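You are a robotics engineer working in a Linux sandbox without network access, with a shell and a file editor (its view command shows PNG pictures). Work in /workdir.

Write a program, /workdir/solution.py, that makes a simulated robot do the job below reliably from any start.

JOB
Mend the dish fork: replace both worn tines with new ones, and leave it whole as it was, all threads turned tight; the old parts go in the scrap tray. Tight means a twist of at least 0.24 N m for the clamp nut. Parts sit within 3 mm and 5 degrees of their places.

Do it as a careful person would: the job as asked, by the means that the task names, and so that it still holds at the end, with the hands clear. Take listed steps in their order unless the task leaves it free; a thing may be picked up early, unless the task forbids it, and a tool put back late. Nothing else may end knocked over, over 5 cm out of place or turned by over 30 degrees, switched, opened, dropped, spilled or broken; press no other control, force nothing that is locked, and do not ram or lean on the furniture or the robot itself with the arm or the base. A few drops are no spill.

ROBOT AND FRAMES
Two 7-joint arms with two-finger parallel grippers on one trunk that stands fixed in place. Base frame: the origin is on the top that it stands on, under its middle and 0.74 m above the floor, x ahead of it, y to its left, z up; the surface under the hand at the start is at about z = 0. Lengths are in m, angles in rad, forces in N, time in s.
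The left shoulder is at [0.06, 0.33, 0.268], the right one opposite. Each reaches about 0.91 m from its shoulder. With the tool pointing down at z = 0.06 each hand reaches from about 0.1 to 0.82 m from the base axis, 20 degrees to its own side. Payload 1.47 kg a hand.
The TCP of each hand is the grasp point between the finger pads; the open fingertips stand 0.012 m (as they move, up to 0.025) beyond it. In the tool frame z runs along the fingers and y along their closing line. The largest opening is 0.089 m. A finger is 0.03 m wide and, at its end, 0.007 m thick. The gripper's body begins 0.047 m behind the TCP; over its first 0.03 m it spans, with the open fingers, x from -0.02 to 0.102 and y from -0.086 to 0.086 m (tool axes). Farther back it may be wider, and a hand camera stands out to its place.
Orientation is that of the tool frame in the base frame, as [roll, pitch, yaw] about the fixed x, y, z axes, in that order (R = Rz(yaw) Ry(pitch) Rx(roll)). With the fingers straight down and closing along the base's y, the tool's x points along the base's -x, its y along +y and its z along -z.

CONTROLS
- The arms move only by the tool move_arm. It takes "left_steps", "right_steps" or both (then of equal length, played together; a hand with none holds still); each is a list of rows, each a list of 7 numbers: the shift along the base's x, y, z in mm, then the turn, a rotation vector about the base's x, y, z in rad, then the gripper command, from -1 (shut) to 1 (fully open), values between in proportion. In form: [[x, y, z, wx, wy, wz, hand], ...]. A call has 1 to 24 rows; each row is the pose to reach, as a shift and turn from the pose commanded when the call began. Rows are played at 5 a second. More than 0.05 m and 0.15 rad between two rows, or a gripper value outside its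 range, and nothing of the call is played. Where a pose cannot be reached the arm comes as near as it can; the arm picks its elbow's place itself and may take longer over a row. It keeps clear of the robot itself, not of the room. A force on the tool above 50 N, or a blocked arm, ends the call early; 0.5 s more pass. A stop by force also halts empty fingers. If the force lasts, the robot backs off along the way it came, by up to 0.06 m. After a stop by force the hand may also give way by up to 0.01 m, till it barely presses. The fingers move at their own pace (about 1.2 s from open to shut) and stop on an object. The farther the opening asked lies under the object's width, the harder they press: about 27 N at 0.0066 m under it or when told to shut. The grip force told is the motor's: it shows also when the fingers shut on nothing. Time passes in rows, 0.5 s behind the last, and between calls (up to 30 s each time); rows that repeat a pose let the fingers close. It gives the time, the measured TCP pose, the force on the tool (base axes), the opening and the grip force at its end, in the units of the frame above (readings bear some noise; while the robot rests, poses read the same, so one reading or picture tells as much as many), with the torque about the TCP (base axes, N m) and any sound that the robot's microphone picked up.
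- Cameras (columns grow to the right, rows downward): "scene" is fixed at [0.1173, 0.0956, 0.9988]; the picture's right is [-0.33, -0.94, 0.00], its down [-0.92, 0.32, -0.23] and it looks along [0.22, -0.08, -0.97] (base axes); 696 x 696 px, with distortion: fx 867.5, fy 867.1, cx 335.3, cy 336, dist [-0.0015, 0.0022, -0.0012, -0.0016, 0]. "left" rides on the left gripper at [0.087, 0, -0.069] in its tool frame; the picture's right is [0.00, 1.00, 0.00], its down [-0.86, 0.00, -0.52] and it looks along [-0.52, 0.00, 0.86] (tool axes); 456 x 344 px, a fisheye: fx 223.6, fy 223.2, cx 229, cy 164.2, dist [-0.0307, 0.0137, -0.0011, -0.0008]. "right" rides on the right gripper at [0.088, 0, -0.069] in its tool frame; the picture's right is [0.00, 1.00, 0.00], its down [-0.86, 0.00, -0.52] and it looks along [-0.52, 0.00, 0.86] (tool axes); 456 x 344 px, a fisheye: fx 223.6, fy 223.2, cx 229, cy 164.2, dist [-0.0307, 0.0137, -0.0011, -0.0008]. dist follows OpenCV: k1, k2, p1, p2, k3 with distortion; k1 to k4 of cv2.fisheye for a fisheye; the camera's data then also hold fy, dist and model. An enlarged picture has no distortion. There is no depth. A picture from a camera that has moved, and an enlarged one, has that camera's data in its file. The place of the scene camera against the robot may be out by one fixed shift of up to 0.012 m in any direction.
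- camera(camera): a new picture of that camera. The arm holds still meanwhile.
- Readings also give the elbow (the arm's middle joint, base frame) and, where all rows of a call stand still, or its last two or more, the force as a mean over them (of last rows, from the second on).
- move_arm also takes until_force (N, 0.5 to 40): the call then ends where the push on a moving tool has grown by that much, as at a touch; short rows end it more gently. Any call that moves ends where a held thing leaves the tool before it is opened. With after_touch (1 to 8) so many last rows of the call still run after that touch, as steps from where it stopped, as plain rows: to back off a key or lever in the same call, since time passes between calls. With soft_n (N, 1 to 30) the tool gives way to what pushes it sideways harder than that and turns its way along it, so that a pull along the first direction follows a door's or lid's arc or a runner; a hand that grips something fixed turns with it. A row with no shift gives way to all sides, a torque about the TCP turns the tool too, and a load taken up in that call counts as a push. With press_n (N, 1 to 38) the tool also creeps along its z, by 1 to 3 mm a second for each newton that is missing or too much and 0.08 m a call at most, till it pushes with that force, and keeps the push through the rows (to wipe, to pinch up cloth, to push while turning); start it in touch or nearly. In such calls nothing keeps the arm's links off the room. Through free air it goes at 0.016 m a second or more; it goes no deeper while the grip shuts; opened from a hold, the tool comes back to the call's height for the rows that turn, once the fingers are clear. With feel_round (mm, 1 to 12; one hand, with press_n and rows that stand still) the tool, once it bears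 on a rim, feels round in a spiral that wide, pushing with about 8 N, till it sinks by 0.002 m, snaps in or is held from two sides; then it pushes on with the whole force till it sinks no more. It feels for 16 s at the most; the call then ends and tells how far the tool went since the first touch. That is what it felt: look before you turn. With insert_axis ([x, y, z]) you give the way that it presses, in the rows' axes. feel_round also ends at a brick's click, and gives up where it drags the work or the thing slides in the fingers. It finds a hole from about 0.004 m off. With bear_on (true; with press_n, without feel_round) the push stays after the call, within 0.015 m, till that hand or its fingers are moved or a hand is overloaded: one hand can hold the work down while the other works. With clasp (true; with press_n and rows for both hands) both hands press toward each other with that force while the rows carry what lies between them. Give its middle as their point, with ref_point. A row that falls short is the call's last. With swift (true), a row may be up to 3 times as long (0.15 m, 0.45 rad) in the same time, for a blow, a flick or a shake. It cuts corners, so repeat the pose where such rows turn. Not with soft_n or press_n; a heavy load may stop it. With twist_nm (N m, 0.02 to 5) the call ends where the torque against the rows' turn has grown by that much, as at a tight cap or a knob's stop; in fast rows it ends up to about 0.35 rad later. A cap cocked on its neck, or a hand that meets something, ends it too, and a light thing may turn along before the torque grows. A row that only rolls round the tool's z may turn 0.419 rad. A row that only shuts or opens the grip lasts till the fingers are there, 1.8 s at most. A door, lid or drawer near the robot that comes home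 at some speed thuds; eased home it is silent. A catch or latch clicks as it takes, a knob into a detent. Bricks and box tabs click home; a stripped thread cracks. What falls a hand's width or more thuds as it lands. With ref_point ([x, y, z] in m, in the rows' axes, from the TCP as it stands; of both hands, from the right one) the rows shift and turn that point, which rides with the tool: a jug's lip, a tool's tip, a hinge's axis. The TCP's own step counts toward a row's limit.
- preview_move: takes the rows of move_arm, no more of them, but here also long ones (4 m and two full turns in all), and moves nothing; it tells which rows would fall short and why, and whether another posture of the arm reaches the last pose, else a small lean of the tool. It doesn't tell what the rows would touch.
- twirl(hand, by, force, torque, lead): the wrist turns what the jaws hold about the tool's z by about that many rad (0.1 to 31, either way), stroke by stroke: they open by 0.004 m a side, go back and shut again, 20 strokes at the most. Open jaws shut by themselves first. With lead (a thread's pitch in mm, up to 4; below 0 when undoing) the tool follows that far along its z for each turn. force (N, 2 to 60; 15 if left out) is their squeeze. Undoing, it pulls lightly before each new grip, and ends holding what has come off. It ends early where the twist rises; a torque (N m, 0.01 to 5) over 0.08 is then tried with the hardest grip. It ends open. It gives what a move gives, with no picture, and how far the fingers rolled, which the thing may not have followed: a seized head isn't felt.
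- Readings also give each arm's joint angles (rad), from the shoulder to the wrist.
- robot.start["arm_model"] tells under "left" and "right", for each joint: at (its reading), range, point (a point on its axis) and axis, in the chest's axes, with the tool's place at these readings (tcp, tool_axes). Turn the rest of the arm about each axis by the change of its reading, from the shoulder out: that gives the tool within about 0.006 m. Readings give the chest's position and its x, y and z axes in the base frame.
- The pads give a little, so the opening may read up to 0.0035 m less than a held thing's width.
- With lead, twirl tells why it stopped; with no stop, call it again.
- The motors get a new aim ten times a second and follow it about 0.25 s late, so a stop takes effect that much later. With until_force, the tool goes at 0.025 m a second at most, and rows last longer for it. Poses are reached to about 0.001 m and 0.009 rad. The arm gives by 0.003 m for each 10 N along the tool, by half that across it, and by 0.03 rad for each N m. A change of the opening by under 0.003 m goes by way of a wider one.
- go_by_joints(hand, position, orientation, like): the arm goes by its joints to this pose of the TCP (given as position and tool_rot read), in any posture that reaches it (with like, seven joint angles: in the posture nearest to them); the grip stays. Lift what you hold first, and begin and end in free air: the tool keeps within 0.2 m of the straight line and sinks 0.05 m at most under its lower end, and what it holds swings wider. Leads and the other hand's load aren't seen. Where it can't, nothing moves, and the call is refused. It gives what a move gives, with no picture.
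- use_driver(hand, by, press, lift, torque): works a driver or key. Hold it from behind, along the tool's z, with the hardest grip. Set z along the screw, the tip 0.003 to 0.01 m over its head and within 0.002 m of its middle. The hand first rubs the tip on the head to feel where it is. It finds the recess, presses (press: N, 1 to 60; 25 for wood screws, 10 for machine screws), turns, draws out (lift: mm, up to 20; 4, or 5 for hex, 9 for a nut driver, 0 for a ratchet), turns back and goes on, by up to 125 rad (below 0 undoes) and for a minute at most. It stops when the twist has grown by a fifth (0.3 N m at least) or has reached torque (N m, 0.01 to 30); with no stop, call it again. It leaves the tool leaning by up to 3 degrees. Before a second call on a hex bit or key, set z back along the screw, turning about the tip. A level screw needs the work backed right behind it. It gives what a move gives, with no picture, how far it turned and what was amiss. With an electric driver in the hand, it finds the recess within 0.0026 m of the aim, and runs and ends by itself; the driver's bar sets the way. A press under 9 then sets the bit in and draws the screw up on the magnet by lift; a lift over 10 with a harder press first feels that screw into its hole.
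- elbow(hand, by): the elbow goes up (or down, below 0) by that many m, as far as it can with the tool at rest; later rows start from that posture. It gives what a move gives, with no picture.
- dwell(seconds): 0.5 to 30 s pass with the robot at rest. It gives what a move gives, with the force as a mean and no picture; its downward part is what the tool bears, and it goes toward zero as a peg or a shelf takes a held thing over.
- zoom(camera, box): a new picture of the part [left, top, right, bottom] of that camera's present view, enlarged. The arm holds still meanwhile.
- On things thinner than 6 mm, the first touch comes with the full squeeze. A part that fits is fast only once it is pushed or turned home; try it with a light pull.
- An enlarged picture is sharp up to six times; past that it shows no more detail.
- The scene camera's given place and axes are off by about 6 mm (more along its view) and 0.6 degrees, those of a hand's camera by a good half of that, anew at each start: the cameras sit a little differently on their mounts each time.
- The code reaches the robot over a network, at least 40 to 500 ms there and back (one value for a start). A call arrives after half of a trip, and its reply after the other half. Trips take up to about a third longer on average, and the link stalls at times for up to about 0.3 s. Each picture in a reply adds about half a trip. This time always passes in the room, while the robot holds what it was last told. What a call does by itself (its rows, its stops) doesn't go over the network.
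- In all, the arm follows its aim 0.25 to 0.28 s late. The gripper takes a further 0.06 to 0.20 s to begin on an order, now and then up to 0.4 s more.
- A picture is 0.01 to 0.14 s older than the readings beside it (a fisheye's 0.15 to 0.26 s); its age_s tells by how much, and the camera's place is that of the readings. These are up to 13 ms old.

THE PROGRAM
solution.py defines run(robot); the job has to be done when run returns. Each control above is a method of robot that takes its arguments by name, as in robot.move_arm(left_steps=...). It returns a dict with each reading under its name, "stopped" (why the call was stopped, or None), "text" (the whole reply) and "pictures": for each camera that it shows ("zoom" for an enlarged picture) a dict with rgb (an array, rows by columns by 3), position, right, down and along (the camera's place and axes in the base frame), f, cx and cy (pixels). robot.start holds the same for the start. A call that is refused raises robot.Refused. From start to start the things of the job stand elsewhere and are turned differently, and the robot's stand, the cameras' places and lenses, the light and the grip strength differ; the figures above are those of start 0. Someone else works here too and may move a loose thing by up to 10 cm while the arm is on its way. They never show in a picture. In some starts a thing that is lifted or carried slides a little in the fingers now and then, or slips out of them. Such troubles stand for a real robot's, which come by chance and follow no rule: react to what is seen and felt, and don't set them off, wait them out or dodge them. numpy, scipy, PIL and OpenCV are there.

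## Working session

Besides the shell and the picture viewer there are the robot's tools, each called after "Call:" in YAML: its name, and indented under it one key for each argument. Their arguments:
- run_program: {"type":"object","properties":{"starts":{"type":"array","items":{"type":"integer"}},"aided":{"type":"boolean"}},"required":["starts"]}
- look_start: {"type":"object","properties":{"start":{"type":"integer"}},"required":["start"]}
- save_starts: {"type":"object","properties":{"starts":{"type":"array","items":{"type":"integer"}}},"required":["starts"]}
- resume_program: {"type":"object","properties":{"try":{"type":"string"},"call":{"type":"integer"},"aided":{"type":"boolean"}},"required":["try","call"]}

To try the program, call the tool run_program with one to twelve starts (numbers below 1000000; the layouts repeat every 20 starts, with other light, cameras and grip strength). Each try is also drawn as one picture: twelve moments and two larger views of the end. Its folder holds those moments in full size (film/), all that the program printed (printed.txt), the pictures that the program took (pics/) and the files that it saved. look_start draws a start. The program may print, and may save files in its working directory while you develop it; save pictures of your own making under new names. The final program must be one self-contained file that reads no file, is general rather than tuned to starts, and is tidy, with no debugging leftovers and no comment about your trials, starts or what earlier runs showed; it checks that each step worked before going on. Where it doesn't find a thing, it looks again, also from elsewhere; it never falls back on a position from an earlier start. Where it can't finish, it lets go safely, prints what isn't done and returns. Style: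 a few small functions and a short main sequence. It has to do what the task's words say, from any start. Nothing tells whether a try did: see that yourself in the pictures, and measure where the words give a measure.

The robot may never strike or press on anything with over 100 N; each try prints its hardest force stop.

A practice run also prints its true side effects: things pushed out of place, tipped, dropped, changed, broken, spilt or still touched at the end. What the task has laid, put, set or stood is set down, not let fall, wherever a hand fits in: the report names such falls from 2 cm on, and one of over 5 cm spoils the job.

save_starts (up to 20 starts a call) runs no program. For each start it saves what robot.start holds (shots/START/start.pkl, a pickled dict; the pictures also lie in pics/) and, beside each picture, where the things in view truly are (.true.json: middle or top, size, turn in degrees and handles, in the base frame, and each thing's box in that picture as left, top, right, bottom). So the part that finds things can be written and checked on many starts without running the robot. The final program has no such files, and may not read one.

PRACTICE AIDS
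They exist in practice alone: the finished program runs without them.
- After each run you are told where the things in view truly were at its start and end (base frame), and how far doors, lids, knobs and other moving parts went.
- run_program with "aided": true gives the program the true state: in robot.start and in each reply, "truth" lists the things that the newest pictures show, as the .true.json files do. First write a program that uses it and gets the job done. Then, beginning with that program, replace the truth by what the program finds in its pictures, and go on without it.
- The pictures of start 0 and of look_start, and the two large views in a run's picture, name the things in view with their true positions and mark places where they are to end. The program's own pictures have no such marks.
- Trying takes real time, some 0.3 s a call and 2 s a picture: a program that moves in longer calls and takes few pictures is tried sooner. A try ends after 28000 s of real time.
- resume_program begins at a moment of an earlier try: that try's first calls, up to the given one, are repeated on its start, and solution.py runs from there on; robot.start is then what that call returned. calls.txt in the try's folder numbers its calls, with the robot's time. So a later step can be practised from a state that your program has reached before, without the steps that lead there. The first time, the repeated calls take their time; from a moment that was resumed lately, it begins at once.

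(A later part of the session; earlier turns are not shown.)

View /workdir/tmp/u.png

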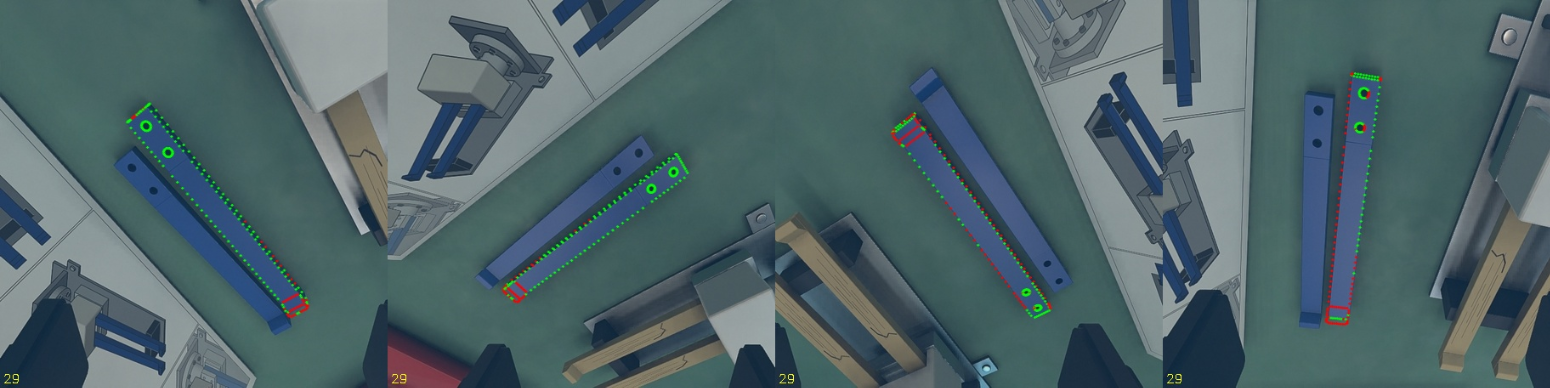

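```bash
cd /workdir && ls && ls dev && wc -l dev/main.py && sed -n 1,420p dev/main.py
```

```text
dev
pics
runs
shots
solution.py
start0
tmp
ba.py
bias.py
cal.py
col.py
dims.py
dims2.py
dropper.py
e1.py
e10.py
e2.py
e3.py
e4.py
e5.py
e6.py
e7.py
e8.py
e9.py
ed.py
h1.py
h2.py
hb.py
hooks.py
hset.py
lib0.py
main.py
main_v1.py
main_v2.py
main_v3.py
main_v4.py
mc.py
mont.py
off.py
off_v2.py
ortho.py
slipper.py
sum.sh
t1.py
t2.py
u1.py
u2.py
u3.py
u4.py
u5.py
u6.py
u7.py
u8.py
u9.py
1302 dev/main.py
"""Mend the dish fork: hood, nut and clamp plate off, worn tines to the scrap tray,
new tines onto the pins, then plate, nut and hood back on.

Lengths are in mm and angles in rad; poses are 4x4 matrices in the base frame.
The fork's frame has its origin on the table under the stud and x along the tines.
A part's frame has its origin on its underside; a tine's lies between its two holes.
"""
import contextlib
import functools
import itertools
from collections import namedtuple

import cv2
import numpy as np
from scipy.ndimage import distance_transform_edt, gaussian_filter, map_coordinates
from scipy.optimize import least_squares
from scipy.spatial.transform import Rotation

PITCH = 1.25            # of the stud's thread
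THREAD = 8.3            # the nut meets the thread this far above its seat
TWIST = 0.36            # N m on the clamp nut
SEAT_Z, PLATE_Z, NUT_Z, HOOD_Z = 45.0, 57.0, 67.0, 37.0
PIN_TOP, STUD_TOP, FORK_TOP = 63.5, 80.0, 94.0
TINE_Y = 26.0
WIDE_OPEN = 89.0
HOVER = 60.0            # the hand camera looks at a part from this far over its grasp
TRIES = 8
SURVEY_Z = 290.0
WRIST_REACH = (142.0, 620.0)  # from the shoulder
DOWN = np.diag([-1.0, 1.0, -1.0, 1.0])
FACES = np.vstack([np.eye(3), -np.eye(3)])
RANDOM = np.random.default_rng()
inv = np.linalg.inv


class Trouble(Exception):
    """A step did not come out as it should."""


class Lost(Trouble):
    """A part is nowhere to be seen, so that trying again is of no use."""


# ---------------------------------------------------------------- geometry

def pose(x=0.0, y=0.0, z=0.0, yaw=0.0):
    return offset([x, y, z, 0.0, 0.0, yaw])


def offset(steps):
    """Poses from shifts and rotation vectors (six numbers each)."""
    steps = np.asarray(steps, float)
    frames = np.zeros(steps.shape[:-1] + (4, 4))
    frames[..., :3, :3] = Rotation.from_rotvec(steps[..., 3:]).as_matrix()
    frames[..., :3, 3] = steps[..., :3]
    frames[..., 3, 3] = 1.0
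    return frames


def apply(frame, points):
    return np.asarray(points, float) @ frame[:3, :3].T + frame[:3, 3]


def apply_all(frames, points):
    return points @ frames[:, :3, :3].transpose(0, 2, 1) + frames[:, None, :3, 3]


def unit(vectors):
    return vectors / (np.linalg.norm(vectors, axis=-1, keepdims=True) + 1e-9)


def difference(goal, frame):
    """Shift and rotation vector, in base axes, that take frame to goal."""
    turn = Rotation.from_matrix(goal[:3, :3] @ frame[:3, :3].T).as_rotvec()
    return np.r_[goal[:3, 3] - frame[:3, 3], turn]


def stepped(frame, step):
    moved = offset([0, 0, 0, *step[3:]]) @ frame
    moved[:3, 3] = frame[:3, 3] + step[:3]
    return moved


def at_height(frame, z):
    return pose(z=z - frame[2, 3]) @ frame


def heading(frame):
    return np.arctan2(frame[1, 0], frame[0, 0])


def face_up(frame):
    """The axis of a frame that points most nearly up."""
    return FACES[np.argmax(FACES @ frame[2, :3])]


def wrap(angle):
    return (angle + np.pi) % (2 * np.pi) - np.pi


def apart(a, b):
    return float(np.hypot(*(a[:2, 3] - b[:2, 3])))


def grid(*axes):
    return np.stack(np.meshgrid(*axes, indexing="ij"), -1).reshape(-1, len(axes))


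def box_points(box, spacing):
    return grid(*[np.linspace(lo, hi, 2 + int((hi - lo) / spacing)) for lo, hi in zip(*box)])


def clearance(points, solids):
    """Distance of each point from the nearest of the (frame, boxes) solids."""
    least = np.full(len(points), np.inf)
    for frame, boxes in solids:
        local = apply(inv(frame), points)
        for lo, hi in boxes:
            outside = np.maximum(np.maximum(lo - local, local - hi), 0)
            least = np.minimum(least, np.linalg.norm(outside, axis=1))
    return least


def hidden(points, eye, boxes):
    """Which points lie behind one of the boxes as seen from eye."""
    rays = eye - points + 1e-9
    blocked = np.zeros(len(points), bool)
    for lo, hi in boxes:
        a, b = (lo + 0.2 - points) / rays, (hi - 0.2 - points) / rays
        enter, leave = np.minimum(a, b).max(1), np.maximum(a, b).min(1)
        blocked |= (leave > enter) & (leave > 0) & (enter < 1)
    return blocked


# ---------------------------------------------------------------- shapes

def box(x0, x1, y0, y1, z0, z1):
    return np.array([[x0, y0, z0], [x1, y1, z1]], float)


def box_edges(corners, spacing=4.0, lowest=-1.0, rounding=0.0):
    """Samples of a box's edges: point, tangent, the normals of the two faces, and rounding."""
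    axes, rows = np.eye(3), []
    for a, side_b, side_c in itertools.product(range(3), (0, 1), (0, 1)):
        b, c = (a + 1) % 3, (a + 2) % 3
        rest = corners[side_b, b] * axes[b] + corners[side_c, c] * axes[c]
        for along in np.arange(corners[0, a] + 3, corners[1, a] - 2.9, spacing):
            rows.append(np.r_[rest + along * axes[a], axes[a],
                              (2 * side_b - 1) * axes[b], (2 * side_c - 1) * axes[c], rounding])
    rows = np.array(rows)
    return rows[rows[:, 2] > lowest]


def ring(x, y, z, radius, face=1, count=16, lobes=0.0, rounding=None):
    """Samples of a circle on the upper or lower face; with rounding, of that face's lobed rim."""
    angle = np.arange(count) * 2 * np.pi / count
    out = np.stack([np.cos(angle), np.sin(angle), 0 * angle], 1)
    normal = np.tile([0.0, 0.0, face], (count, 1))
    r = (radius - lobes * np.cos(12 * angle))[:, None]
    tangent = unit(np.cross([0, 0, 1], out) + out * 12 * lobes * np.sin(12 * angle)[:, None] / r)
    other = normal if rounding is None else np.cross(tangent, [0, 0, 1])
    return np.hstack([[x, y, z] + r * out, tangent, normal, other, np.full((count, 1), rounding or 0.0)])


def tine_edges():
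    """A bar with two holes at one end, which tapers toward a raised lip at the other."""
    profile = np.array([[x, 0, z] for x, z in ((-21.85, 0.15), (199.9, 0.15), (199.9, 16.9), (193.3, 16.9),
                                               (186.4, 9.15), (22, 11.85), (-21.85, 11.85))])
    sides, across, rows = np.roll(profile, -1, 0) - profile, FACES[1], []
    normals = np.cross(across, unit(sides))
    for corner, side, normal, before in zip(profile, sides, normals, np.roll(normals, 1, 0)):
        for share in np.linspace(0, 1, 5 + int(np.linalg.norm(side) / 7))[1:-1]:
            rows += [[*corner + share * side + 9.85 * out, *unit(side), *normal, *out, 0] for out in (across, -across)]
        if normal @ before < 0.9:
            rows += [[*corner + y * across, *across, *normal, *before, 0] for y in range(-8, 9, 2)]
    return [rows] + [ring(x, 0, 6 + 6 * face, 3.3, face, 24) for x in (-12, 12) for face in (1, -1)]


def hood_edges():
    """A rounded shell, open below, with a notch in each long side."""
    shell, notch = box_edges(HOOD_BOX, rounding=2.0), box_edges(NOTCH, lowest=1)
    shell = shell[(shell[:, 2] > 1) | (abs(shell[:, 1]) > NOTCH[1, 1])]
    notch = notch[notch[:, 3] == 0]
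    notch[:, 6:12] = np.tile(np.sign(notch[:, :3]) * [1, 0, 0], 2)
    return [shell, notch]


class Shape:
    """The edges that show in a picture, the boxes that hide some, and the outer box.

    The fingers can close on the box body. The shape is the same in each of its twins' poses.
    """

    def __init__(self, edges, boxes, outer, colour, turns=1, flips=1, body=None):
        self.edges, self.boxes, self.outer, self.colour = np.vstack(edges), boxes, outer, colour
        self.middle, self.body = outer.mean(0), boxes[0] if body is None else body
        self.twins = [pose(*self.middle, 2 * np.pi * turn / turns) @ offset([0, 0, 0, np.pi * flip, 0, 0])
                      @ pose(*-self.middle) for flip in range(flips) for turn in range(turns)]

    def lying(self, up):
        """Its pose with its own direction up on top, on the level 0 and centred on the origin."""
        frame = np.eye(4)
        frame[:3, :3] = Rotation.align_vectors([[0, 0, 1]], [up])[0].as_matrix()
        corners = apply(frame, box_points(self.outer, np.inf))
        return pose(*-corners.mean(0)[:2], -corners[:, 2].min()) @ frame


HOOD_BOX = box(-27.5, 27.5, -45.5, 45.5, 0, 56)
NOTCH = box(-27.5, 27.5, -38, 38, 0, 22)
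PLATE_BOX = box(-21, 21, -38, 38, 0, 10)
NUT_BOX = box(-15.5, 15.5, -15.5, 15.5, 0, 18)
TINE_BOX = box(-22, 200, -10, 10, 0, 17)
TINE_BAR = box(-22, 200, -10, 10, 0, 12)
TINE_BOXES = [box(-22, 22, -10, 10, 0, 12), box(22, 200, -10, 10, 0, 9), box(193.5, 200, -10, 10, 0, 17)]
TRAY_BOX = box(-135, 135, -60, 60, 0, 30)
TRAY_WALLS = [box(-135, 135, y, y + 4, 0, 30) for y in (-60, 56)] + \
             [box(x, x + 4, -60, 60, 0, 30) for x in (-135, 131)]
BASE_PLATE = box(-99.6, 170, -49.5, 49.5, 0, 5)
TABS = box(-71.6, -48.3, -71.5, 71.5, 0, 5)
BLOCK = box(-33.6, 27.9, -45.5, 45.5, 5, HOOD_Z)
REST = box(142.5, 157.8, -41.8, 41.8, 5, SEAT_Z)
STAND = [BASE_PLATE, TABS, BLOCK, REST, box(-24, 24, -43, 43, 5, SEAT_Z),
         box(-77, -69, -46, 46, 5, FORK_TOP), box(-69, -54, -36, 36, 8, 82),
         box(-54, -27.6, -18, 18, 28, 65), box(-4, 4, -4, 4, 5, STUD_TOP)]

HOLES = [(0, 0, 4.7)] + [(x, y, 3.35) for x in (-12, 12) for y in (-TINE_Y, TINE_Y)]
HOOD = Shape(hood_edges(), [box(-26.5, 26.5, -44.5, 44.5, 22, 55)], HOOD_BOX, "grey", 2,
             body=box(-27.5, 27.5, -45.5, 45.5, 22, 56))
PLATE = Shape([box_edges(PLATE_BOX)] + [ring(x, y, 5 + 5 * face, radius, face)
                                        for x, y, radius in HOLES for face in (1, -1)],
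              [PLATE_BOX], PLATE_BOX, "grey", 2, 2)
NUT = Shape([ring(0, 0, 17.9, 15.6, 1, 72, 0.48, 1.6), ring(0, 0, 4.2, 15.6, -1, 72, 0.48, 1.6),
             ring(0, 0, 17.1, 4.55, 1, 24), ring(0, 0, 17.1, 6.25, 1, 24),
             ring(0, 0, 0, 7, -1, 24, rounding=0.0), ring(0, 0, 0, 4.55, -1, 24)],
            [box(-10, 10, -10, 10, 5, 16)], NUT_BOX, "red", 12, body=box(-15.5, 15.5, -15.5, 15.5, 4, 18))
NEW_TINE = Shape(tine_edges(), TINE_BOXES, TINE_BOX, "blue", body=TINE_BAR)
WORN_TINE = Shape(tine_edges(), TINE_BOXES, TINE_BOX, "tan", body=TINE_BAR)
TRAY = Shape([box_edges(TRAY_BOX, 8.0, lowest=29)], TRAY_WALLS, TRAY_BOX, "red", 2)


def whole_fork():
    """The fork as it stands at first, with its hood and tines on."""
    tines = [TINE_BAR + [0, y, SEAT_Z] for y in (-TINE_Y, TINE_Y)]
    edges = [box_edges(b, 5.0, lowest=b[1, 2] - 1) for b in (BASE_PLATE, TABS, BLOCK, REST)]
    hood = box_edges(HOOD_BOX + [0, 0, HOOD_Z], 3.0, HOOD_Z + 1, rounding=2.0)
    return Shape(edges + [hood], STAND + tines + [HOOD.boxes[0] + [0, 0, HOOD_Z]],
                 box(-100, 170, -72, 72, 0, FORK_TOP), "tan")


WRIST = pose(z=-247)   # in the tool's frame


def fingertip(opening):
    """How far the fingertips stand beyond the TCP; they swing on 55 mm links."""
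    return float(np.sqrt(55.0 ** 2 - (opening / 2 - 9) ** 2) - 30)


def finger_boxes(opening):
    tip, boxes = fingertip(opening), []
    for thick, near, far in ((7.5, 0, 13), (14, 13, 38), (21, 38, 50), (33, 50, 62), (46, 62, 95)):
        y0, y1 = opening / 2, opening / 2 + thick
        boxes += [box(-15, 15, y0, y1, tip - far, tip - near),
                  box(-15, 15, -y1, -y0, tip - far, tip - near)]
    return boxes + [box(-33, 33, -53, 53, -150, -47)]


@functools.cache
def gripper_points(opening):
    """Points all over the fingers, the gripper's body and its camera, and more thinly over the wrist."""
    boxes = finger_boxes(opening) + [box(70, 114, -17, 17, -100, -60)]
    return np.vstack([box_points(b, 7.0) for b in boxes] + [box_points(box(-52, 52, -55, 55, -290, -80), 16.0)])


# ---------------------------------------------------------------- seeing

def log_colour(rgb):
    """Red and blue against green, and brightness, on a log scale."""
    light = np.log(rgb.astype(np.float32) + 4)
    return np.dstack([light[..., 0] - light[..., 1], light[..., 2] - light[..., 1], light[..., 1]])


def table_colour(rgb):
    """The colour of the green table top in this camera."""
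    colour = log_colour(rgb).reshape(-1, 3)
    colour = colour[colour[:, 2] > 4]
    greenest = np.median(colour[np.argsort(colour[:, 0] + 2 * colour[:, 1])[:len(colour) // 10]], 0)
    return np.median(colour[(abs(colour - greenest)[:, :2] < 0.1).all(1)], 0)


def colour_masks(colour):
    """Sorts colours, given against the table's, into those of the things."""
    red, blue, light = np.moveaxis(colour, -1, 0)
    masks = {"table": (abs(red) < 0.12) & (abs(blue) < 0.09) & (light > -0.6) & (light < 0.3),
             "blue": (blue > 0.28) & (blue + 0.35 * light > 0.22) & (red < 0.3),
             "tan": (red > 0.27) & (red < 0.65) & (blue < -0.07),
             "red": red > 0.7,
             "white": (red > 0.16) & (red < 0.5) & (abs(blue) < 0.09) & (light > 0.2)}
    masks["grey"] = ((red > 0.05) & (red < 0.6) & (blue > -0.12) & (light > -0.55)
                     & ~masks["table"] & ~masks["blue"])
    return masks


def sample(image, pixels):
    pixels = pixels.astype(np.float32)
    return cv2.remap(image, pixels[..., 0], pixels[..., 1], cv2.INTER_LINEAR,
                     borderMode=cv2.BORDER_CONSTANT, borderValue=(np.nan,) * 3)


def level_grid(centre, radius, z, cell):
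    """Points on a level plane in square cells, rows along x."""
    steps = np.arange(-radius, radius + 1, cell)
    return grid(centre[0] + steps, centre[1] + steps, [z]).reshape(len(steps), -1, 3)


class View:
    """A picture of a hand's camera, with where the hand and its fingers were."""

    def __init__(self, picture, hand):
        self.picture, self.hand, self.tool = picture, hand, hand.tool
        self.gripper = (hand.tool, finger_boxes(hand.opening))
        self.tone = cv2.GaussianBlur(np.sqrt(picture["rgb"].astype(np.float32) / 255), (0, 0), 0.8)

    @property
    def camera(self):
        return self.tool @ self.hand.mount

    def pixels(self, points):
        """Where points, given in the camera's frame, lie in the picture."""
        p, (x, y, z) = self.picture, np.moveaxis(points, -1, 0)
        if p.get("model") == "fisheye":
            r = np.hypot(x, y) + 1e-9
            angle = np.minimum(np.arctan2(r, z), 1.6)
            scale = angle * np.polyval([*p["dist"][::-1], 1.0], angle ** 2) / r
        else:
            scale = 1 / np.maximum(z, 1.0)
        return np.stack([p["cx"] + p["f"] * x * scale, p["cy"] + p.get("fy", p["f"]) * y * scale], -1)

    def project(self, edges, frames):
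        """For each pose: the edge samples' pixels, their normals there, and which face the camera."""
        relative = inv(self.camera) @ frames
        pixels = self.pixels(apply_all(relative, edges[:, :3]))
        tangent = self.pixels(apply_all(relative, edges[:, :3] + 0.1 * edges[:, 3:6])) - pixels
        rays = inv(relative)[:, None, :3, 3] - edges[:, :3]
        facing = np.maximum((rays * edges[:, 6:9]).sum(2), (rays * edges[:, 9:12]).sum(2)) > 0
        return pixels, unit(tangent[..., ::-1] * [-1, 1]), facing

    def colours(self, points):
        """The colour masks at rows of points."""
        pixels = self.pixels(apply(inv(self.camera), points))
        return colour_masks(sample(log_colour(self.picture["rgb"]), pixels) - self.hand.table)

    def evidence(self, shape, points):
        """1 where a point shows in the shape's colour, -1 where bare table shows."""
        masks = self.colours(points)
        return masks[shape.colour].astype(np.float32) - masks["table"]

    def visible(self, shape, placed, solids):
        """The shape's edge samples that this view should show, rounded edges where they are seen."""
        eye, edges = apply(inv(placed), self.camera[:3, 3]), shape.edges.copy()
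        points, tangent, first, second, rounding = np.split(edges, [3, 6, 9, 12], axis=1)
        outline = unit(np.cross(tangent, eye - points))
        outline *= np.sign((outline * (first + second)).sum(1, keepdims=True))
        crease = np.minimum(((eye - points) * first).sum(1), ((eye - points) * second).sum(1)) > 0
        points += rounding * (np.where(crease[:, None], unit(first + second), outline) - first - second)
        (pixels,), _, (facing,) = self.project(edges, placed[None])
        inside = ((pixels > 3) & (pixels < np.array(self.tone.shape[1::-1]) - 4)).all(1)
        edges = edges[facing & inside]
        for frame, boxes in [(placed, shape.boxes), self.gripper, *solids]:
            local = inv(frame) @ placed
            edges = edges[~hidden(apply(local, edges[:, :3]), apply(local, eye), boxes)]
        return edges

    def per_mm(self, edges, placed):
        """Pixels to the mm at the edges' middling distance."""
        return self.picture["f"] / max(np.median(apply(inv(self.camera) @ placed, edges[:, :3])[:, 2]), 60.0)

    def edge_scores(self, edges, frames, blur):
        """For each of many poses, how much edge the picture has where the shape would."""
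        blur = max(blur * self.per_mm(edges, frames[0]), 1.0)
        tone = cv2.GaussianBlur(self.tone, (0, 0), blur)
        gx, gy = (cv2.Sobel(tone, -1, i, 1 - i, scale=blur / 8) for i in (1, 0))
        tensor = np.dstack([(gx * gx).sum(2), (gx * gy).sum(2), (gy * gy).sum(2)])
        scores = []
        for batch in np.array_split(frames, 1 + len(frames) // 500):
            pixels, normals, facing = self.project(edges, batch)
            xx, xy, yy = np.moveaxis(np.nan_to_num(sample(tensor, pixels)), -1, 0)
            nx, ny = np.moveaxis(normals, -1, 0)
            across = xx * nx * nx + 2 * xy * nx * ny + yy * ny * ny
            strength = np.sqrt(abs(across)) - np.sqrt(abs(xx + yy - across))
            scores.append((np.sqrt(np.clip(strength / 0.03, 0, 1)) * facing).sum(1) / (facing.sum(1) + 1))
        return np.concatenate(scores)

    def edges_near(self, edges, placed, reach):
        """The picture's edge across each sample, up to about reach mm off: place, normal, weight."""
        (pixels,), (normals,), _ = self.project(edges, placed[None])
        reach = max(reach * self.per_mm(edges, placed), 1.5)
        steps = np.arange(-2 * reach, 2 * reach + 0.1, 0.25)
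        profile = sample(self.tone, pixels[:, None] + steps[:, None] * normals[:, None])
        slope = np.nan_to_num(np.linalg.norm(profile[:, 6:] - profile[:, :-6], axis=2))
        peak = (slope[:, 1:-1] >= slope[:, 2:]) & (slope[:, 1:-1] > slope[:, :-2])
        slope, steps = slope[:, 1:-1] * peak, steps[4:-4]
        best = (slope * np.exp(-(steps / reach) ** 2)).argmax(1)
        strength = slope[np.arange(len(best)), best]
        return pixels + steps[best, None] * normals, normals, np.clip(strength / 0.04 - 0.2, 0, 1)


def spot(views, shape, centre, radius, z):
    """Rough poses of upright things with the shape's colour and outline on the level z, best first."""
    cell, size = 3.0, shape.outer[1] - shape.outer[0]
    points = level_grid(centre, radius, z + 0.7 * size[2], cell)
    evidence = np.clip(sum(view.evidence(shape, points) for view in views), -1, 1)
    around_origin = level_grid((0, 0), cell * int(size.max() / 4), 0, cell)
    best, turn = np.full(evidence.shape, -9.0), np.zeros(evidence.shape)
    for yaw in np.arange(0, np.pi, 8 / size.max()):
        beyond = (abs(apply(pose(yaw=-yaw), around_origin)) - size / 2)[..., :2].max(-1)
        inner, around = beyond < 0, (beyond > 1.5) & (beyond < 12)
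        kernel = (inner / inner.sum() - around / around.sum()).astype(np.float32)
        score = cv2.filter2D(evidence, -1, kernel, borderType=cv2.BORDER_CONSTANT)
        turn[score > best] = yaw
        best = np.maximum(best, score)
```

```bash
cd /workdir && sed -n 420,860p dev/main.py
```

```text
        best = np.maximum(best, score)
    best[cv2.blur((evidence > 0).astype(np.float32), (5, 5)) < 0.05] -= 0.3
    found = []
    while best.max() > 0.75 and len(found) < 4:
        index = np.unravel_index(best.argmax(), best.shape)
        middle = pose(*points[index][:2], z, turn[index])
        found.append(middle @ pose(-shape.middle[0]))
        best[(abs(apply(inv(middle), points)[..., :2]) < 0.75 * size[:2]).all(-1)] = -9
    return found


def align(views, shape, placed, reaches, pivot, spread, solids=(), mount=False):
    """Draws the shape's edges onto those in the views; gives its pose and the share that agree.

    The pose may change about the frame pivot, on the axes where spread is not zero.
    With mount, the camera's place on the hand is found along with it.
    """
    hand, free = views[0].hand, np.flatnonzero(spread)
    scale = np.r_[np.asarray(spread)[free], [4.0] * 3 * mount, [0.008] * 3 * mount]
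    start, start_mount, x = placed, hand.mount, np.zeros(len(scale))

    def unpack(x):
        step = np.zeros(6)
        step[free] = (x * scale)[:len(free)]
        camera = start_mount @ offset((x * scale)[len(free):]) if mount else start_mount
        return pivot @ offset(step) @ inv(pivot) @ start, camera

    def misses(x):
        frame, camera = unpack(x)
        return np.concatenate([
            ((view.pixels(apply(inv(view.tool @ camera) @ frame, edges[:, :3])) - found) * normals).sum(1)
            / per_mm for view, per_mm, edges, found, normals, _ in pairs])

    for reach in reaches:
        seen = [(view, view.visible(shape, placed, solids)) for view in views]
        pairs = [(view, view.per_mm(edges, placed), edges, *view.edges_near(edges, placed, reach))
                 for view, edges in seen if len(edges) > 20]
        if not pairs:
            return start, 0.0
        weight = np.concatenate([pair[-1] for pair in pairs])
        x = least_squares(lambda x: np.r_[misses(x) * weight, 0.3 * x], x,
                          loss="cauchy", f_scale=reach / 3, max_nfev=8).x
        placed, hand.mount = unpack(x)
    return placed, float(np.mean((abs(misses(x)) < 0.45) & (weight > 0.1)))


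def locate(view, shape, guess, pivot, spread, solids=()):
    """Searches the poses within spread of guess; gives the best and the share of edges met."""
    edges = view.visible(shape, guess, solids)
    if len(edges) <= 20:
        return guess, 0.0
    lever = np.percentile(np.linalg.norm(apply(inv(pivot) @ guess, edges[:, :3]), axis=1), 80)
    levers, cell = np.array([1, 1, 1, lever, lever, lever]), 1.2
    while np.prod(2 * (levers * spread // cell) + 1) > 8000:
        cell *= 1.1
    cells = grid(*[np.arange(-n, n + 1) for n in levers * spread // cell])
    frames = pivot @ offset(cells * cell / levers) @ inv(pivot) @ guess
    scores, fits = view.edge_scores(edges, frames, cell / 2), []
    while len(fits) < 3 and scores.max() > 0:
        best = scores.argmax()
        fits.append(align([view], shape, frames[best], (cell, 0.8, 0.5), pivot, spread, solids))
        scores[abs(cells - cells[best]).max(1) <= 1] = 0
    return max(fits, key=lambda fit: fit[1], default=(guess, 0.0))


def colour_field(views, shape, centre, radius, barred):
    """Gives a measure of how a point stands out in the shape's colour in all views, and likely points."""
    cell = 4.0
    voxels = np.stack([level_grid(centre, radius, z, cell) for z in np.arange(0, 150, cell)], 2)
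    points = voxels.reshape(-1, 3)
    field = np.mean([view.evidence(shape, points.reshape(len(voxels), -1, 3)) for view in views], 0)
    field = field.reshape(voxels.shape[:3])
    field = 0.7 * (field - 0.7 * gaussian_filter(field, 3.0))
    field = gaussian_filter(np.where(barred(points).reshape(field.shape), -0.5, field), 0.7)
    odds = np.clip(field, 1e-3, 1).ravel() ** 4
    return (lambda places: map_coordinates(field, np.moveaxis(places - points[0], -1, 0) / cell, order=1),
            points[RANDOM.choice(len(points), 14000, p=odds / odds.sum())])


def grounded(shape, frames):
    """The poses, lifted where they would reach under the table."""
    lowest = apply_all(frames, box_points(shape.outer, np.inf))[..., 2].min(1)
    return offset(np.outer(np.maximum(-lowest, 0), np.eye(6)[2])) @ frames


def distinct(shape, frames, count, spacing):
    """The first so many poses that differ from each other."""
    corners = apply_all(frames, shape.outer * 0.5 + shape.middle * 0.5).reshape(len(frames), -1)
    left, kept = np.ones(len(frames), bool), []
    while left.any() and len(kept) < count:
        kept.append(left.argmax())
        left &= abs(corners - corners[kept[-1]]).max(1) > spacing
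    return frames[kept]


def hunt(views, shape, last, radius, barred):
    """Rough poses, best first, of a thing that lies any way up within radius of its last pose.

    Random poses are bred by how well colour and edges agree with them in all the views.
    """
    middle, edges = pose(*shape.middle), shape.edges[::1 + len(shape.edges) // 130]
    colour, likely = colour_field(views, shape, apply(last, shape.middle), radius, barred)
    inner = edges[::2, :3] - 2 * (edges[::2, 6:9] + edges[::2, 9:12])
    quarters = offset(np.c_[np.zeros((24, 3)), Rotation.create_group("O").as_rotvec()])
    lever = np.r_[1, 1, 1, np.linalg.norm(np.cross(np.eye(3), shape.outer[1] - shape.middle), axis=1)]
    anywhere = offset(np.c_[likely, RANDOM.uniform(-np.pi, np.pi, (len(likely), 1)) * [0, 0, 1]])
    nearby = last @ middle @ offset(RANDOM.normal(size=(6000, 6)) * 12 / lever)
    frames = np.vstack([anywhere @ RANDOM.choice(quarters, len(likely)), nearby]) @ inv(middle)
    frames[::2, 2, 3] -= RANDOM.uniform(0, 200, len(frames) // 2)
    for step in (12, 9, 7, 5, 4, 3, 2.5, 2, 1.5):
        frames = grounded(shape, frames)
        scores = colour(apply_all(frames, inner)).mean(1)
        fair = np.argsort(-scores)[:3000]
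        scores = scores[fair] + 2 * np.mean([view.edge_scores(edges, frames[fair], step / 3) for view in views], 0)
        best = distinct(shape, frames[fair[np.argsort(-scores)]], 150, 5.0)
        parents = best[(len(best) * RANDOM.random(4500) ** 2).astype(int)]
        steps = RANDOM.normal(size=(4500, 6)) * RANDOM.uniform(0, step, (4500, 1)) / lever
        turns = np.where(RANDOM.random((4500, 1, 1)) < 0.2, RANDOM.choice(quarters, 4500), np.eye(4))
        frames = np.vstack([best, parents @ middle @ offset(steps) @ turns @ inv(middle)])
    return best


def refine(views, shape, rough, solids):
    """The exact pose from a rough one, flat on the table if that fits as well, and the share of edges met."""
    reaches, pivot = (2.5, 1.5, 1.0, 0.7), pose(*apply(rough, shape.middle))
    free, share = align(views, shape, rough, reaches, pivot, (6, 6, 6, 0.2, 0.2, 0.2), solids)
    lying = shape.lying(face_up(free))
    place = free @ inv(lying)
    if abs(place[2, 3]) < 5:
        flat = pose(*place[:2, 3], 0, heading(place)) @ lying
        flat, flat_share = align(views, shape, flat, reaches, pivot, (6, 6, 0, 0, 0, 0.2), solids)
        if flat_share > share - 0.06:
            return flat, max(share, flat_share)
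    return free, share * (apply(free, shape.edges[:, :3])[:, 2].min() > -3.5)


def best_fit(views, shape, roughs, solids):
    """Refines rough poses, and the best one turned over too; gives that which explains the most edges."""
    def merit(fit):
        return (fit[1] - 0.3) * sum(len(view.visible(shape, fit[0], solids)) for view in views) ** 0.7

    best = max((refine(views, shape, rough, solids) for rough in roughs), key=merit)
    over = pose(*shape.body.mean(0)) @ offset([0, 0, 0, np.pi, 0, 0]) @ pose(*-shape.body.mean(0))
    return max(best, refine(views, shape, best[0] @ over, solids), key=merit)


def solve_mount(views, guesses, shape):
    """The fork's pose and the camera's place on the hand that fit all views at once."""
    hand = views[0].hand
    rows = np.vstack([np.hstack([view.camera[:3, :3], -np.eye(3)[:, :2]]) for view in views])
    fit = np.linalg.lstsq(rows, -np.concatenate([guess[:3, 3] for guess in guesses]), rcond=None)[0]
    hand.mount = hand.mount @ pose(*fit[:3])
    fork = pose(*fit[3:], 0, np.angle(sum(np.exp(1j * heading(guess)) for guess in guesses)))
    return align(views, shape, fork, (1.5, 1.0, 0.7, 0.5), fork, (5, 5, 0, 0, 0, 0.03), mount=True)


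# ---------------------------------------------------------------- moving

class Hand:
    """One arm: its readings, the pose it was last told, its camera and what it holds."""

    def __init__(self, robot, side):
        self.robot, self.side, self.held, self.skyline = robot, side, None, FORK_TOP
        self.read(robot.start)
        self.aim, self.asked = self.tool, self.opening
        self.shoulder = 1000 * np.array(robot.start["arm_model"][side]["point"][0][:2])
        picture = robot.start["pictures"][side]
        camera = pose(*1000 * np.asarray(picture["position"]))
        camera[:3, :3] = np.column_stack([picture["right"], picture["down"], picture["along"]])
        self.mount, self.table = inv(self.tool) @ camera, table_colour(picture["rgb"])
        self.first_view = View(picture, self)

    def read(self, reply):
        reading = {key[len(self.side) + 1:]: value for key, value in reply.items()
                   if key.startswith(self.side + "_")}
        self.tool = pose(*1000 * np.array(reading["position"]))
        self.tool[:3, :3] = Rotation.from_euler("xyz", reading["tool_rot"]).as_matrix()
        self.opening, self.squeeze = 1000 * reading["opening"], reading["grasp_force"]
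        self.joints = reading["joint angles"]
        return reply["stopped"]

    def bearing(self, frame):
        x, y = frame[:2, 3] - self.shoulder
        return np.arctan2(y, x)

    def radius(self, frame):
        return np.hypot(*(frame[:2, 3] - self.shoulder))

    def wrist_turn(self, tool):
        """How far the camera points away from the line out of the shoulder."""
        return abs(wrap(heading(tool) - self.bearing(tool)))

    def reaches(self, tool):
        """Whether the arm can hold the tool there, clear of the trunk and the other arm."""
        wrist = tool @ WRIST
        outline = apply(tool, [[0, 0, 0], [0, 60, -40], [0, -60, -40], [95, 0, -80], WRIST[:3, 3]])[:, :2]
        span, lean = np.hypot(self.radius(wrist) - 76, wrist[2, 3] - 268), np.hypot(*tool[:2, 2])
        return (WRIST_REACH[0] < span < WRIST_REACH[1] and self.wrist_turn(tool) < np.pi - 0.2 - 0.3 * lean
                and (np.hypot(*outline.T) > [75, 58, 58, 35, 75]).all()
                and (np.hypot(*(outline - self.shoulder * [1, -1]).T) > [125, 102, 102, 85, 142 + 90 * lean]).all())

    def path(self, goal, stride):
        """Poses from the aim to goal, swung round the shoulder, within the wrist's range."""
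        swing = wrap(self.bearing(goal) - self.bearing(self.aim))
        turn = wrap(heading(goal) - heading(self.aim))
        wrist = self.joints[6] + turn - swing
        if abs(wrist) > 3.25 and abs(turn - swing) > 0.3:
            turn -= 2 * np.pi * np.sign(wrist)
        tilt = Rotation.from_matrix((inv(pose(yaw=turn) @ self.aim) @ goal)[:3, :3]).as_rotvec()
        radii, rise = [self.radius(self.aim), self.radius(goal)], goal[2, 3] - self.aim[2, 3]
        length = np.linalg.norm([swing * max(radii), radii[1] - radii[0], rise])
        count = int(max(length / stride, (abs(turn) + np.linalg.norm(tilt)) / 0.13)) + 1
        frames = []
        for share in np.arange(1, count + 1) / count:
            frames.append(pose(yaw=share * turn) @ self.aim @ offset([0, 0, 0, *(share * tilt)]))
            angle, radius = self.bearing(self.aim) + share * swing, np.interp(share, (0, 1), radii)
            frames[-1][:2, 3] = self.shoulder + radius * np.array([np.cos(angle), np.sin(angle)])
            frames[-1][2, 3] = self.aim[2, 3] + share * rise
        return frames

    def rows(self, frames):
        grip = float(np.clip(2 * self.asked / WIDE_OPEN - 1, -1, 1))
        return {self.side + "_steps": [[*difference(frame, self.aim).tolist(), grip] for frame in frames]}

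    def can_lean(self, tool):
        """Whether the arm's joints can follow all the way to a pose with the tool leaning."""
        hover = tool @ pose(z=-HOVER)
        frames = [at_height(frame, max(frame[2, 3], 150)) for frame in self.path(hover, 35.0)]
        frames = frames[::-1 - len(frames) // 22][::-1] + [hover, tool]
        return "fall short" not in self.robot.preview_move(**self.rows(frames))["text"]

    def play(self, frames, **options):
        """Runs through the poses; gives the reason if it was stopped on the way."""
        for first in range(0, len(frames), 24):
            batch = frames[first:first + 24]
            stopped = self.read(self.robot.move_arm(**self.rows(batch), **options))
            self.aim = self.tool if stopped or "press_n" in options else batch[-1]
            self.check_load()
            if stopped:
                return stopped
        return None

    def move(self, goal, opening=None, stride=None):
        """Goes through free air, gently when loaded, and checks that it has arrived."""
        self.asked = self.asked if opening is None else opening
        stopped = self.play(self.path(goal, stride or (22.0 if self.held else 35.0)) + [goal])
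        miss = difference(self.tool, self.aim)
        if stopped or np.linalg.norm(miss[:3]) > 6 or np.linalg.norm(miss[3:]) > 0.06:
            self.play(self.path(self.tool, 35.0))
            raise Trouble(f"the {self.side} hand did not arrive ({stopped})")
        self.aim = stepped(self.aim, 0.35 * miss)

    def settle(self, goal, point=(0, 0, 0), within=0.5):
        """Moves to goal until a point that rides with the tool is truly over its place."""
        for _ in range(5):
            self.move(goal, stride=12.0)
            miss = apply(goal, point) - apply(self.tool, point)
            if np.hypot(*miss[:2]) < within and np.linalg.norm(difference(goal, self.tool)[3:]) < 0.009:
                return

    def lower(self, z, force=4.0):
        """Goes straight down to z, or until it touches."""
        self.play(self.path(at_height(self.aim, z), 2.0), until_force=force)

    def rise(self, z, stride=None):
        if self.aim[2, 3] < z - 1:
            self.move(at_height(self.aim, z), stride=stride)

    def travel(self, goal, opening=None):
        """Up over everything on the table, across, and down to goal."""
        step = difference(goal, self.aim)
        if np.hypot(*step[:2]) > 10 or np.linalg.norm(step[3:]) > 0.15:
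            points = gripper_points(0)
            if self.held:
                points = np.vstack([points, self.held.corners(0, self.held.in_hand)])
            height = self.skyline + 20 - min((points @ tool[2, :3]).min() for tool in (self.aim, goal))
            self.rise(height)
            self.unwind()
            self.move(at_height(goal, max(height, goal[2, 3])), opening)
            if abs(self.joints[1]) > 0.15 and abs(self.joints[2]) > 0.45:
                self.read(self.robot.elbow(hand=self.side, by=0.3))
        if abs(difference(goal, self.aim)[:3]).max() > 1 or opening not in (None, self.asked):
            self.move(goal, opening)

    def stretch(self, bearing, radius):
        """Goes by its joints to the plain posture with the elbow up, high over the table."""
        place = pose(*self.shoulder, 350, bearing) @ pose(radius)
        joints = [-np.sign(self.shoulder[1]) * bearing, 0, 0, 1.7, 0, 1.4, 0]
        with contextlib.suppress(self.robot.Refused):
            self.read(self.robot.go_by_joints(hand=self.side, position=(place[:3, 3] / 1000).tolist(),
                                              orientation=[np.pi, 0.0, bearing], like=joints))
            self.aim = self.tool
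        self.check_load()

    def unwind(self):
        """Puts right an upper arm that has rolled far round."""
        if abs(self.joints[2]) > 1.45:
            self.rise(350)
            self.stretch(np.clip(self.bearing(self.aim), -1.0, 0.5), 400)

    def park(self):
        """Swings out to its own side, with its elbow out of the other arm's way."""
        side = np.sign(self.shoulder[1])
        goal = pose(yaw=0.9 * side - self.bearing(self.aim)) @ self.aim
        goal[:3, 3] = apply(pose(*self.shoulder, 350, 0.9 * side), (290, 0, 0))
        self.rise(350)
        self.move(goal)
        self.stretch(1.8 * side, 520)

    def set_fingers(self, opening):
        self.asked = opening
        self.play([self.aim, self.aim])

    def let_go(self, opening):
        """Opens, and draws back along the fingers."""
        self.held = None
        self.set_fingers(opening)
        self.move(self.aim @ pose(z=-HOVER), stride=15.0)

    def grips(self, width):
        return abs(self.opening - width + 1) < 3.5 and self.squeeze > 8

    def check_load(self):
        part = self.held
        if part and not self.grips(part.grasp.width):
            self.held, part.lost, part.pose = None, True, self.tool @ part.in_hand
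            raise Trouble(f"the {part.name} has left the fingers")

    def get_clear(self):
        self.play(self.path(self.aim @ pose(z=-30), 6.0), until_force=15)
        self.unwind()

    def twirl(self, turns, **options):
        reply = self.robot.twirl(hand=self.side, by=2 * np.pi * turns,
                                 lead=float(np.sign(turns)) * PITCH, **options)
        stopped = self.read(reply)
        self.aim, self.asked = self.tool, self.opening
        return stopped or ""

    def look(self, points=None):
        """A picture of the whole view, or an enlarged one that takes in the points."""
        if points is None:
            return View(self.robot.camera(camera=self.side)["pictures"][self.side], self)
        pixels = self.first_view.pixels(apply(inv(self.tool @ self.mount), points))
        first, last = np.array([[45, 2], [411, 290]])
        corners = [*np.clip(pixels.min(0), first, last - 40), *np.clip(pixels.max(0), first + 40, last)]
        return View(self.robot.zoom(camera=self.side, box=[int(v) for v in corners])["pictures"]["zoom"], self)


# ---------------------------------------------------------------- the parts

# The tool's pose in the part's frame, the part's width there, the opening to come with, how the part
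# is then to lie when set down (None for a grasp that fits it to the fork), and whether to turn it end over end.
Grasp = namedtuple("Grasp", "tool width opening lay end_over", defaults=[False])


def upright_grasps(width, opening, tip_height, places, yaws):
    """Grasps from above with the fingertips so high over the part's underside."""
    return [Grasp(pose(x, 0, tip_height + fingertip(width), yaw) @ DOWN, width, opening, None)
            for x in places for yaw in yaws]


def reach_in(shape, up, side, lean, lay, floor=2.0, shift=0.0):
    """Two grasps from the side up, leaning toward side, with the fingertips clear of both opposite faces."""
    closing, along = np.cross(up, side), -np.cos(lean) * up - np.sin(lean) * side
    size = shape.body[1] - shape.body[0]
    width, tip = abs(closing @ size), shape.body.mean(0) + up * abs(up @ size) / 2 + side * shift + 30 * along
    for face, share in [(up, np.sin(lean))] + [(side, np.cos(lean))] * int(lean > 0):
        tip = tip + face * max((shape.outer @ face).min() + floor + 15 * share - tip @ face, 0)
    for sign in (1, -1):
        tool = pose(*tip - fingertip(width) * along)
        tool[:3, :3] = np.column_stack([sign * np.cross(closing, along), sign * closing, along])
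        yield Grasp(tool, width, min(width + 11, WIDE_OPEN), lay)


class Part:
    """A loose part: its shape, where it was last seen, and the ways to grasp it."""

    def __init__(self, name, shape, placed, grasps=()):
        self.name, self.shape, self.pose, self.grasps = name, shape, placed, list(grasps)
        self.grasp = self.in_hand = None
        self.lost, self.misses = False, 0

    @property
    def middle(self):
        return apply(self.pose, self.shape.middle)

    def corners(self, margin, placed=None):
        outer = self.shape.outer + np.array([[-margin, -margin, 0], [margin, margin, 0]])
        return apply(self.pose if placed is None else placed, box_points(outer, 40.0))

    def off_place(self, goal):
        """Distance of its middle from where it belongs, and the angle that it is out."""
        return (np.linalg.norm(self.middle - apply(goal, self.shape.middle)),
                min(np.linalg.norm(difference(goal @ twin, self.pose)[3:]) for twin in self.shape.twins))

    def found_at(self, placed):
        """Takes the twin of a pose that is most nearly upright and turned as before."""
        self.lost = False
        self.pose = max((placed @ twin for twin in self.shape.twins), key=lambda frame: (
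            2 * abs(frame[2, :3]).max() + frame[2, 2] + 0.001 * np.trace(frame[:3, :3].T @ self.pose[:3, :3])))

    def ways(self, placed):
        """The grasps that lead on when it lies so, and those that only move it elsewhere."""
        shape, up = self.shape, face_up(placed)
        size = shape.body[1] - shape.body[0]
        sides = [side for side in FACES if side @ up == 0 and abs(np.cross(up, side) @ size) < 80]
        shifts = (0, 25, 50, 75) if size[0] > 150 else (0,)
        moving = [grasp._replace(opening=min(grasp.width + gap, WIDE_OPEN)) for lean, gap, floor, shift, side
                  in itertools.product((0.0, 0.35, 0.7), (11, 6), (2.0, 7.0), shifts, sides)
                  for grasp in reach_in(shape, up, side, lean, shape.lying(up), floor, shift)]
        if up[2] > 0:
            return self.grasps, moving
        if shape is NEW_TINE and up[2] < 0:
            return [grasp._replace(end_over=True) for floor in (3.0, 6.5) for side in sides
                    for grasp in reach_in(shape, up, side, 0.9, shape.lying(up), floor, 100)], moving
        if size[0] > 150:
            # Set down half rolled over, a bar that lay on its side falls flat.
            return [grasp._replace(opening=grasp.width + 6) for side in sides if up[1] for grasp in reach_in(
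                shape, up, side, 0.0, shape.lying(0.95 * up + FACES[2]), 12.5)], moving
        best = max(side[2] for side in sides)
        return [grasp for lean in np.radians([45, 30, 60]) for side in sides if side[2] == best
                for grasp in reach_in(shape, up, side, lean, shape.lying(side))], moving


def tine(name, shape, placed):
    grasps = [grasp for opening, tip in ((33, 1.5), (27, 1.5), (27, 7)) for grasp in
              upright_grasps(20, opening, tip, (70, 56, 84, 98), [0])
              + upright_grasps(20, opening, tip, (108, 94, 122, 136, 150), [np.pi])]
    return Part(name, shape, placed, grasps)


def yaw_spread(part):
    return np.pi / 12 if part.shape is NUT else 0.07


class Bench:
    """The fork, the parts around it and the hand that works on them."""

    def __init__(self, robot):
        self.hand, self.spare = Hand(robot, "left"), Hand(robot, "right")
```

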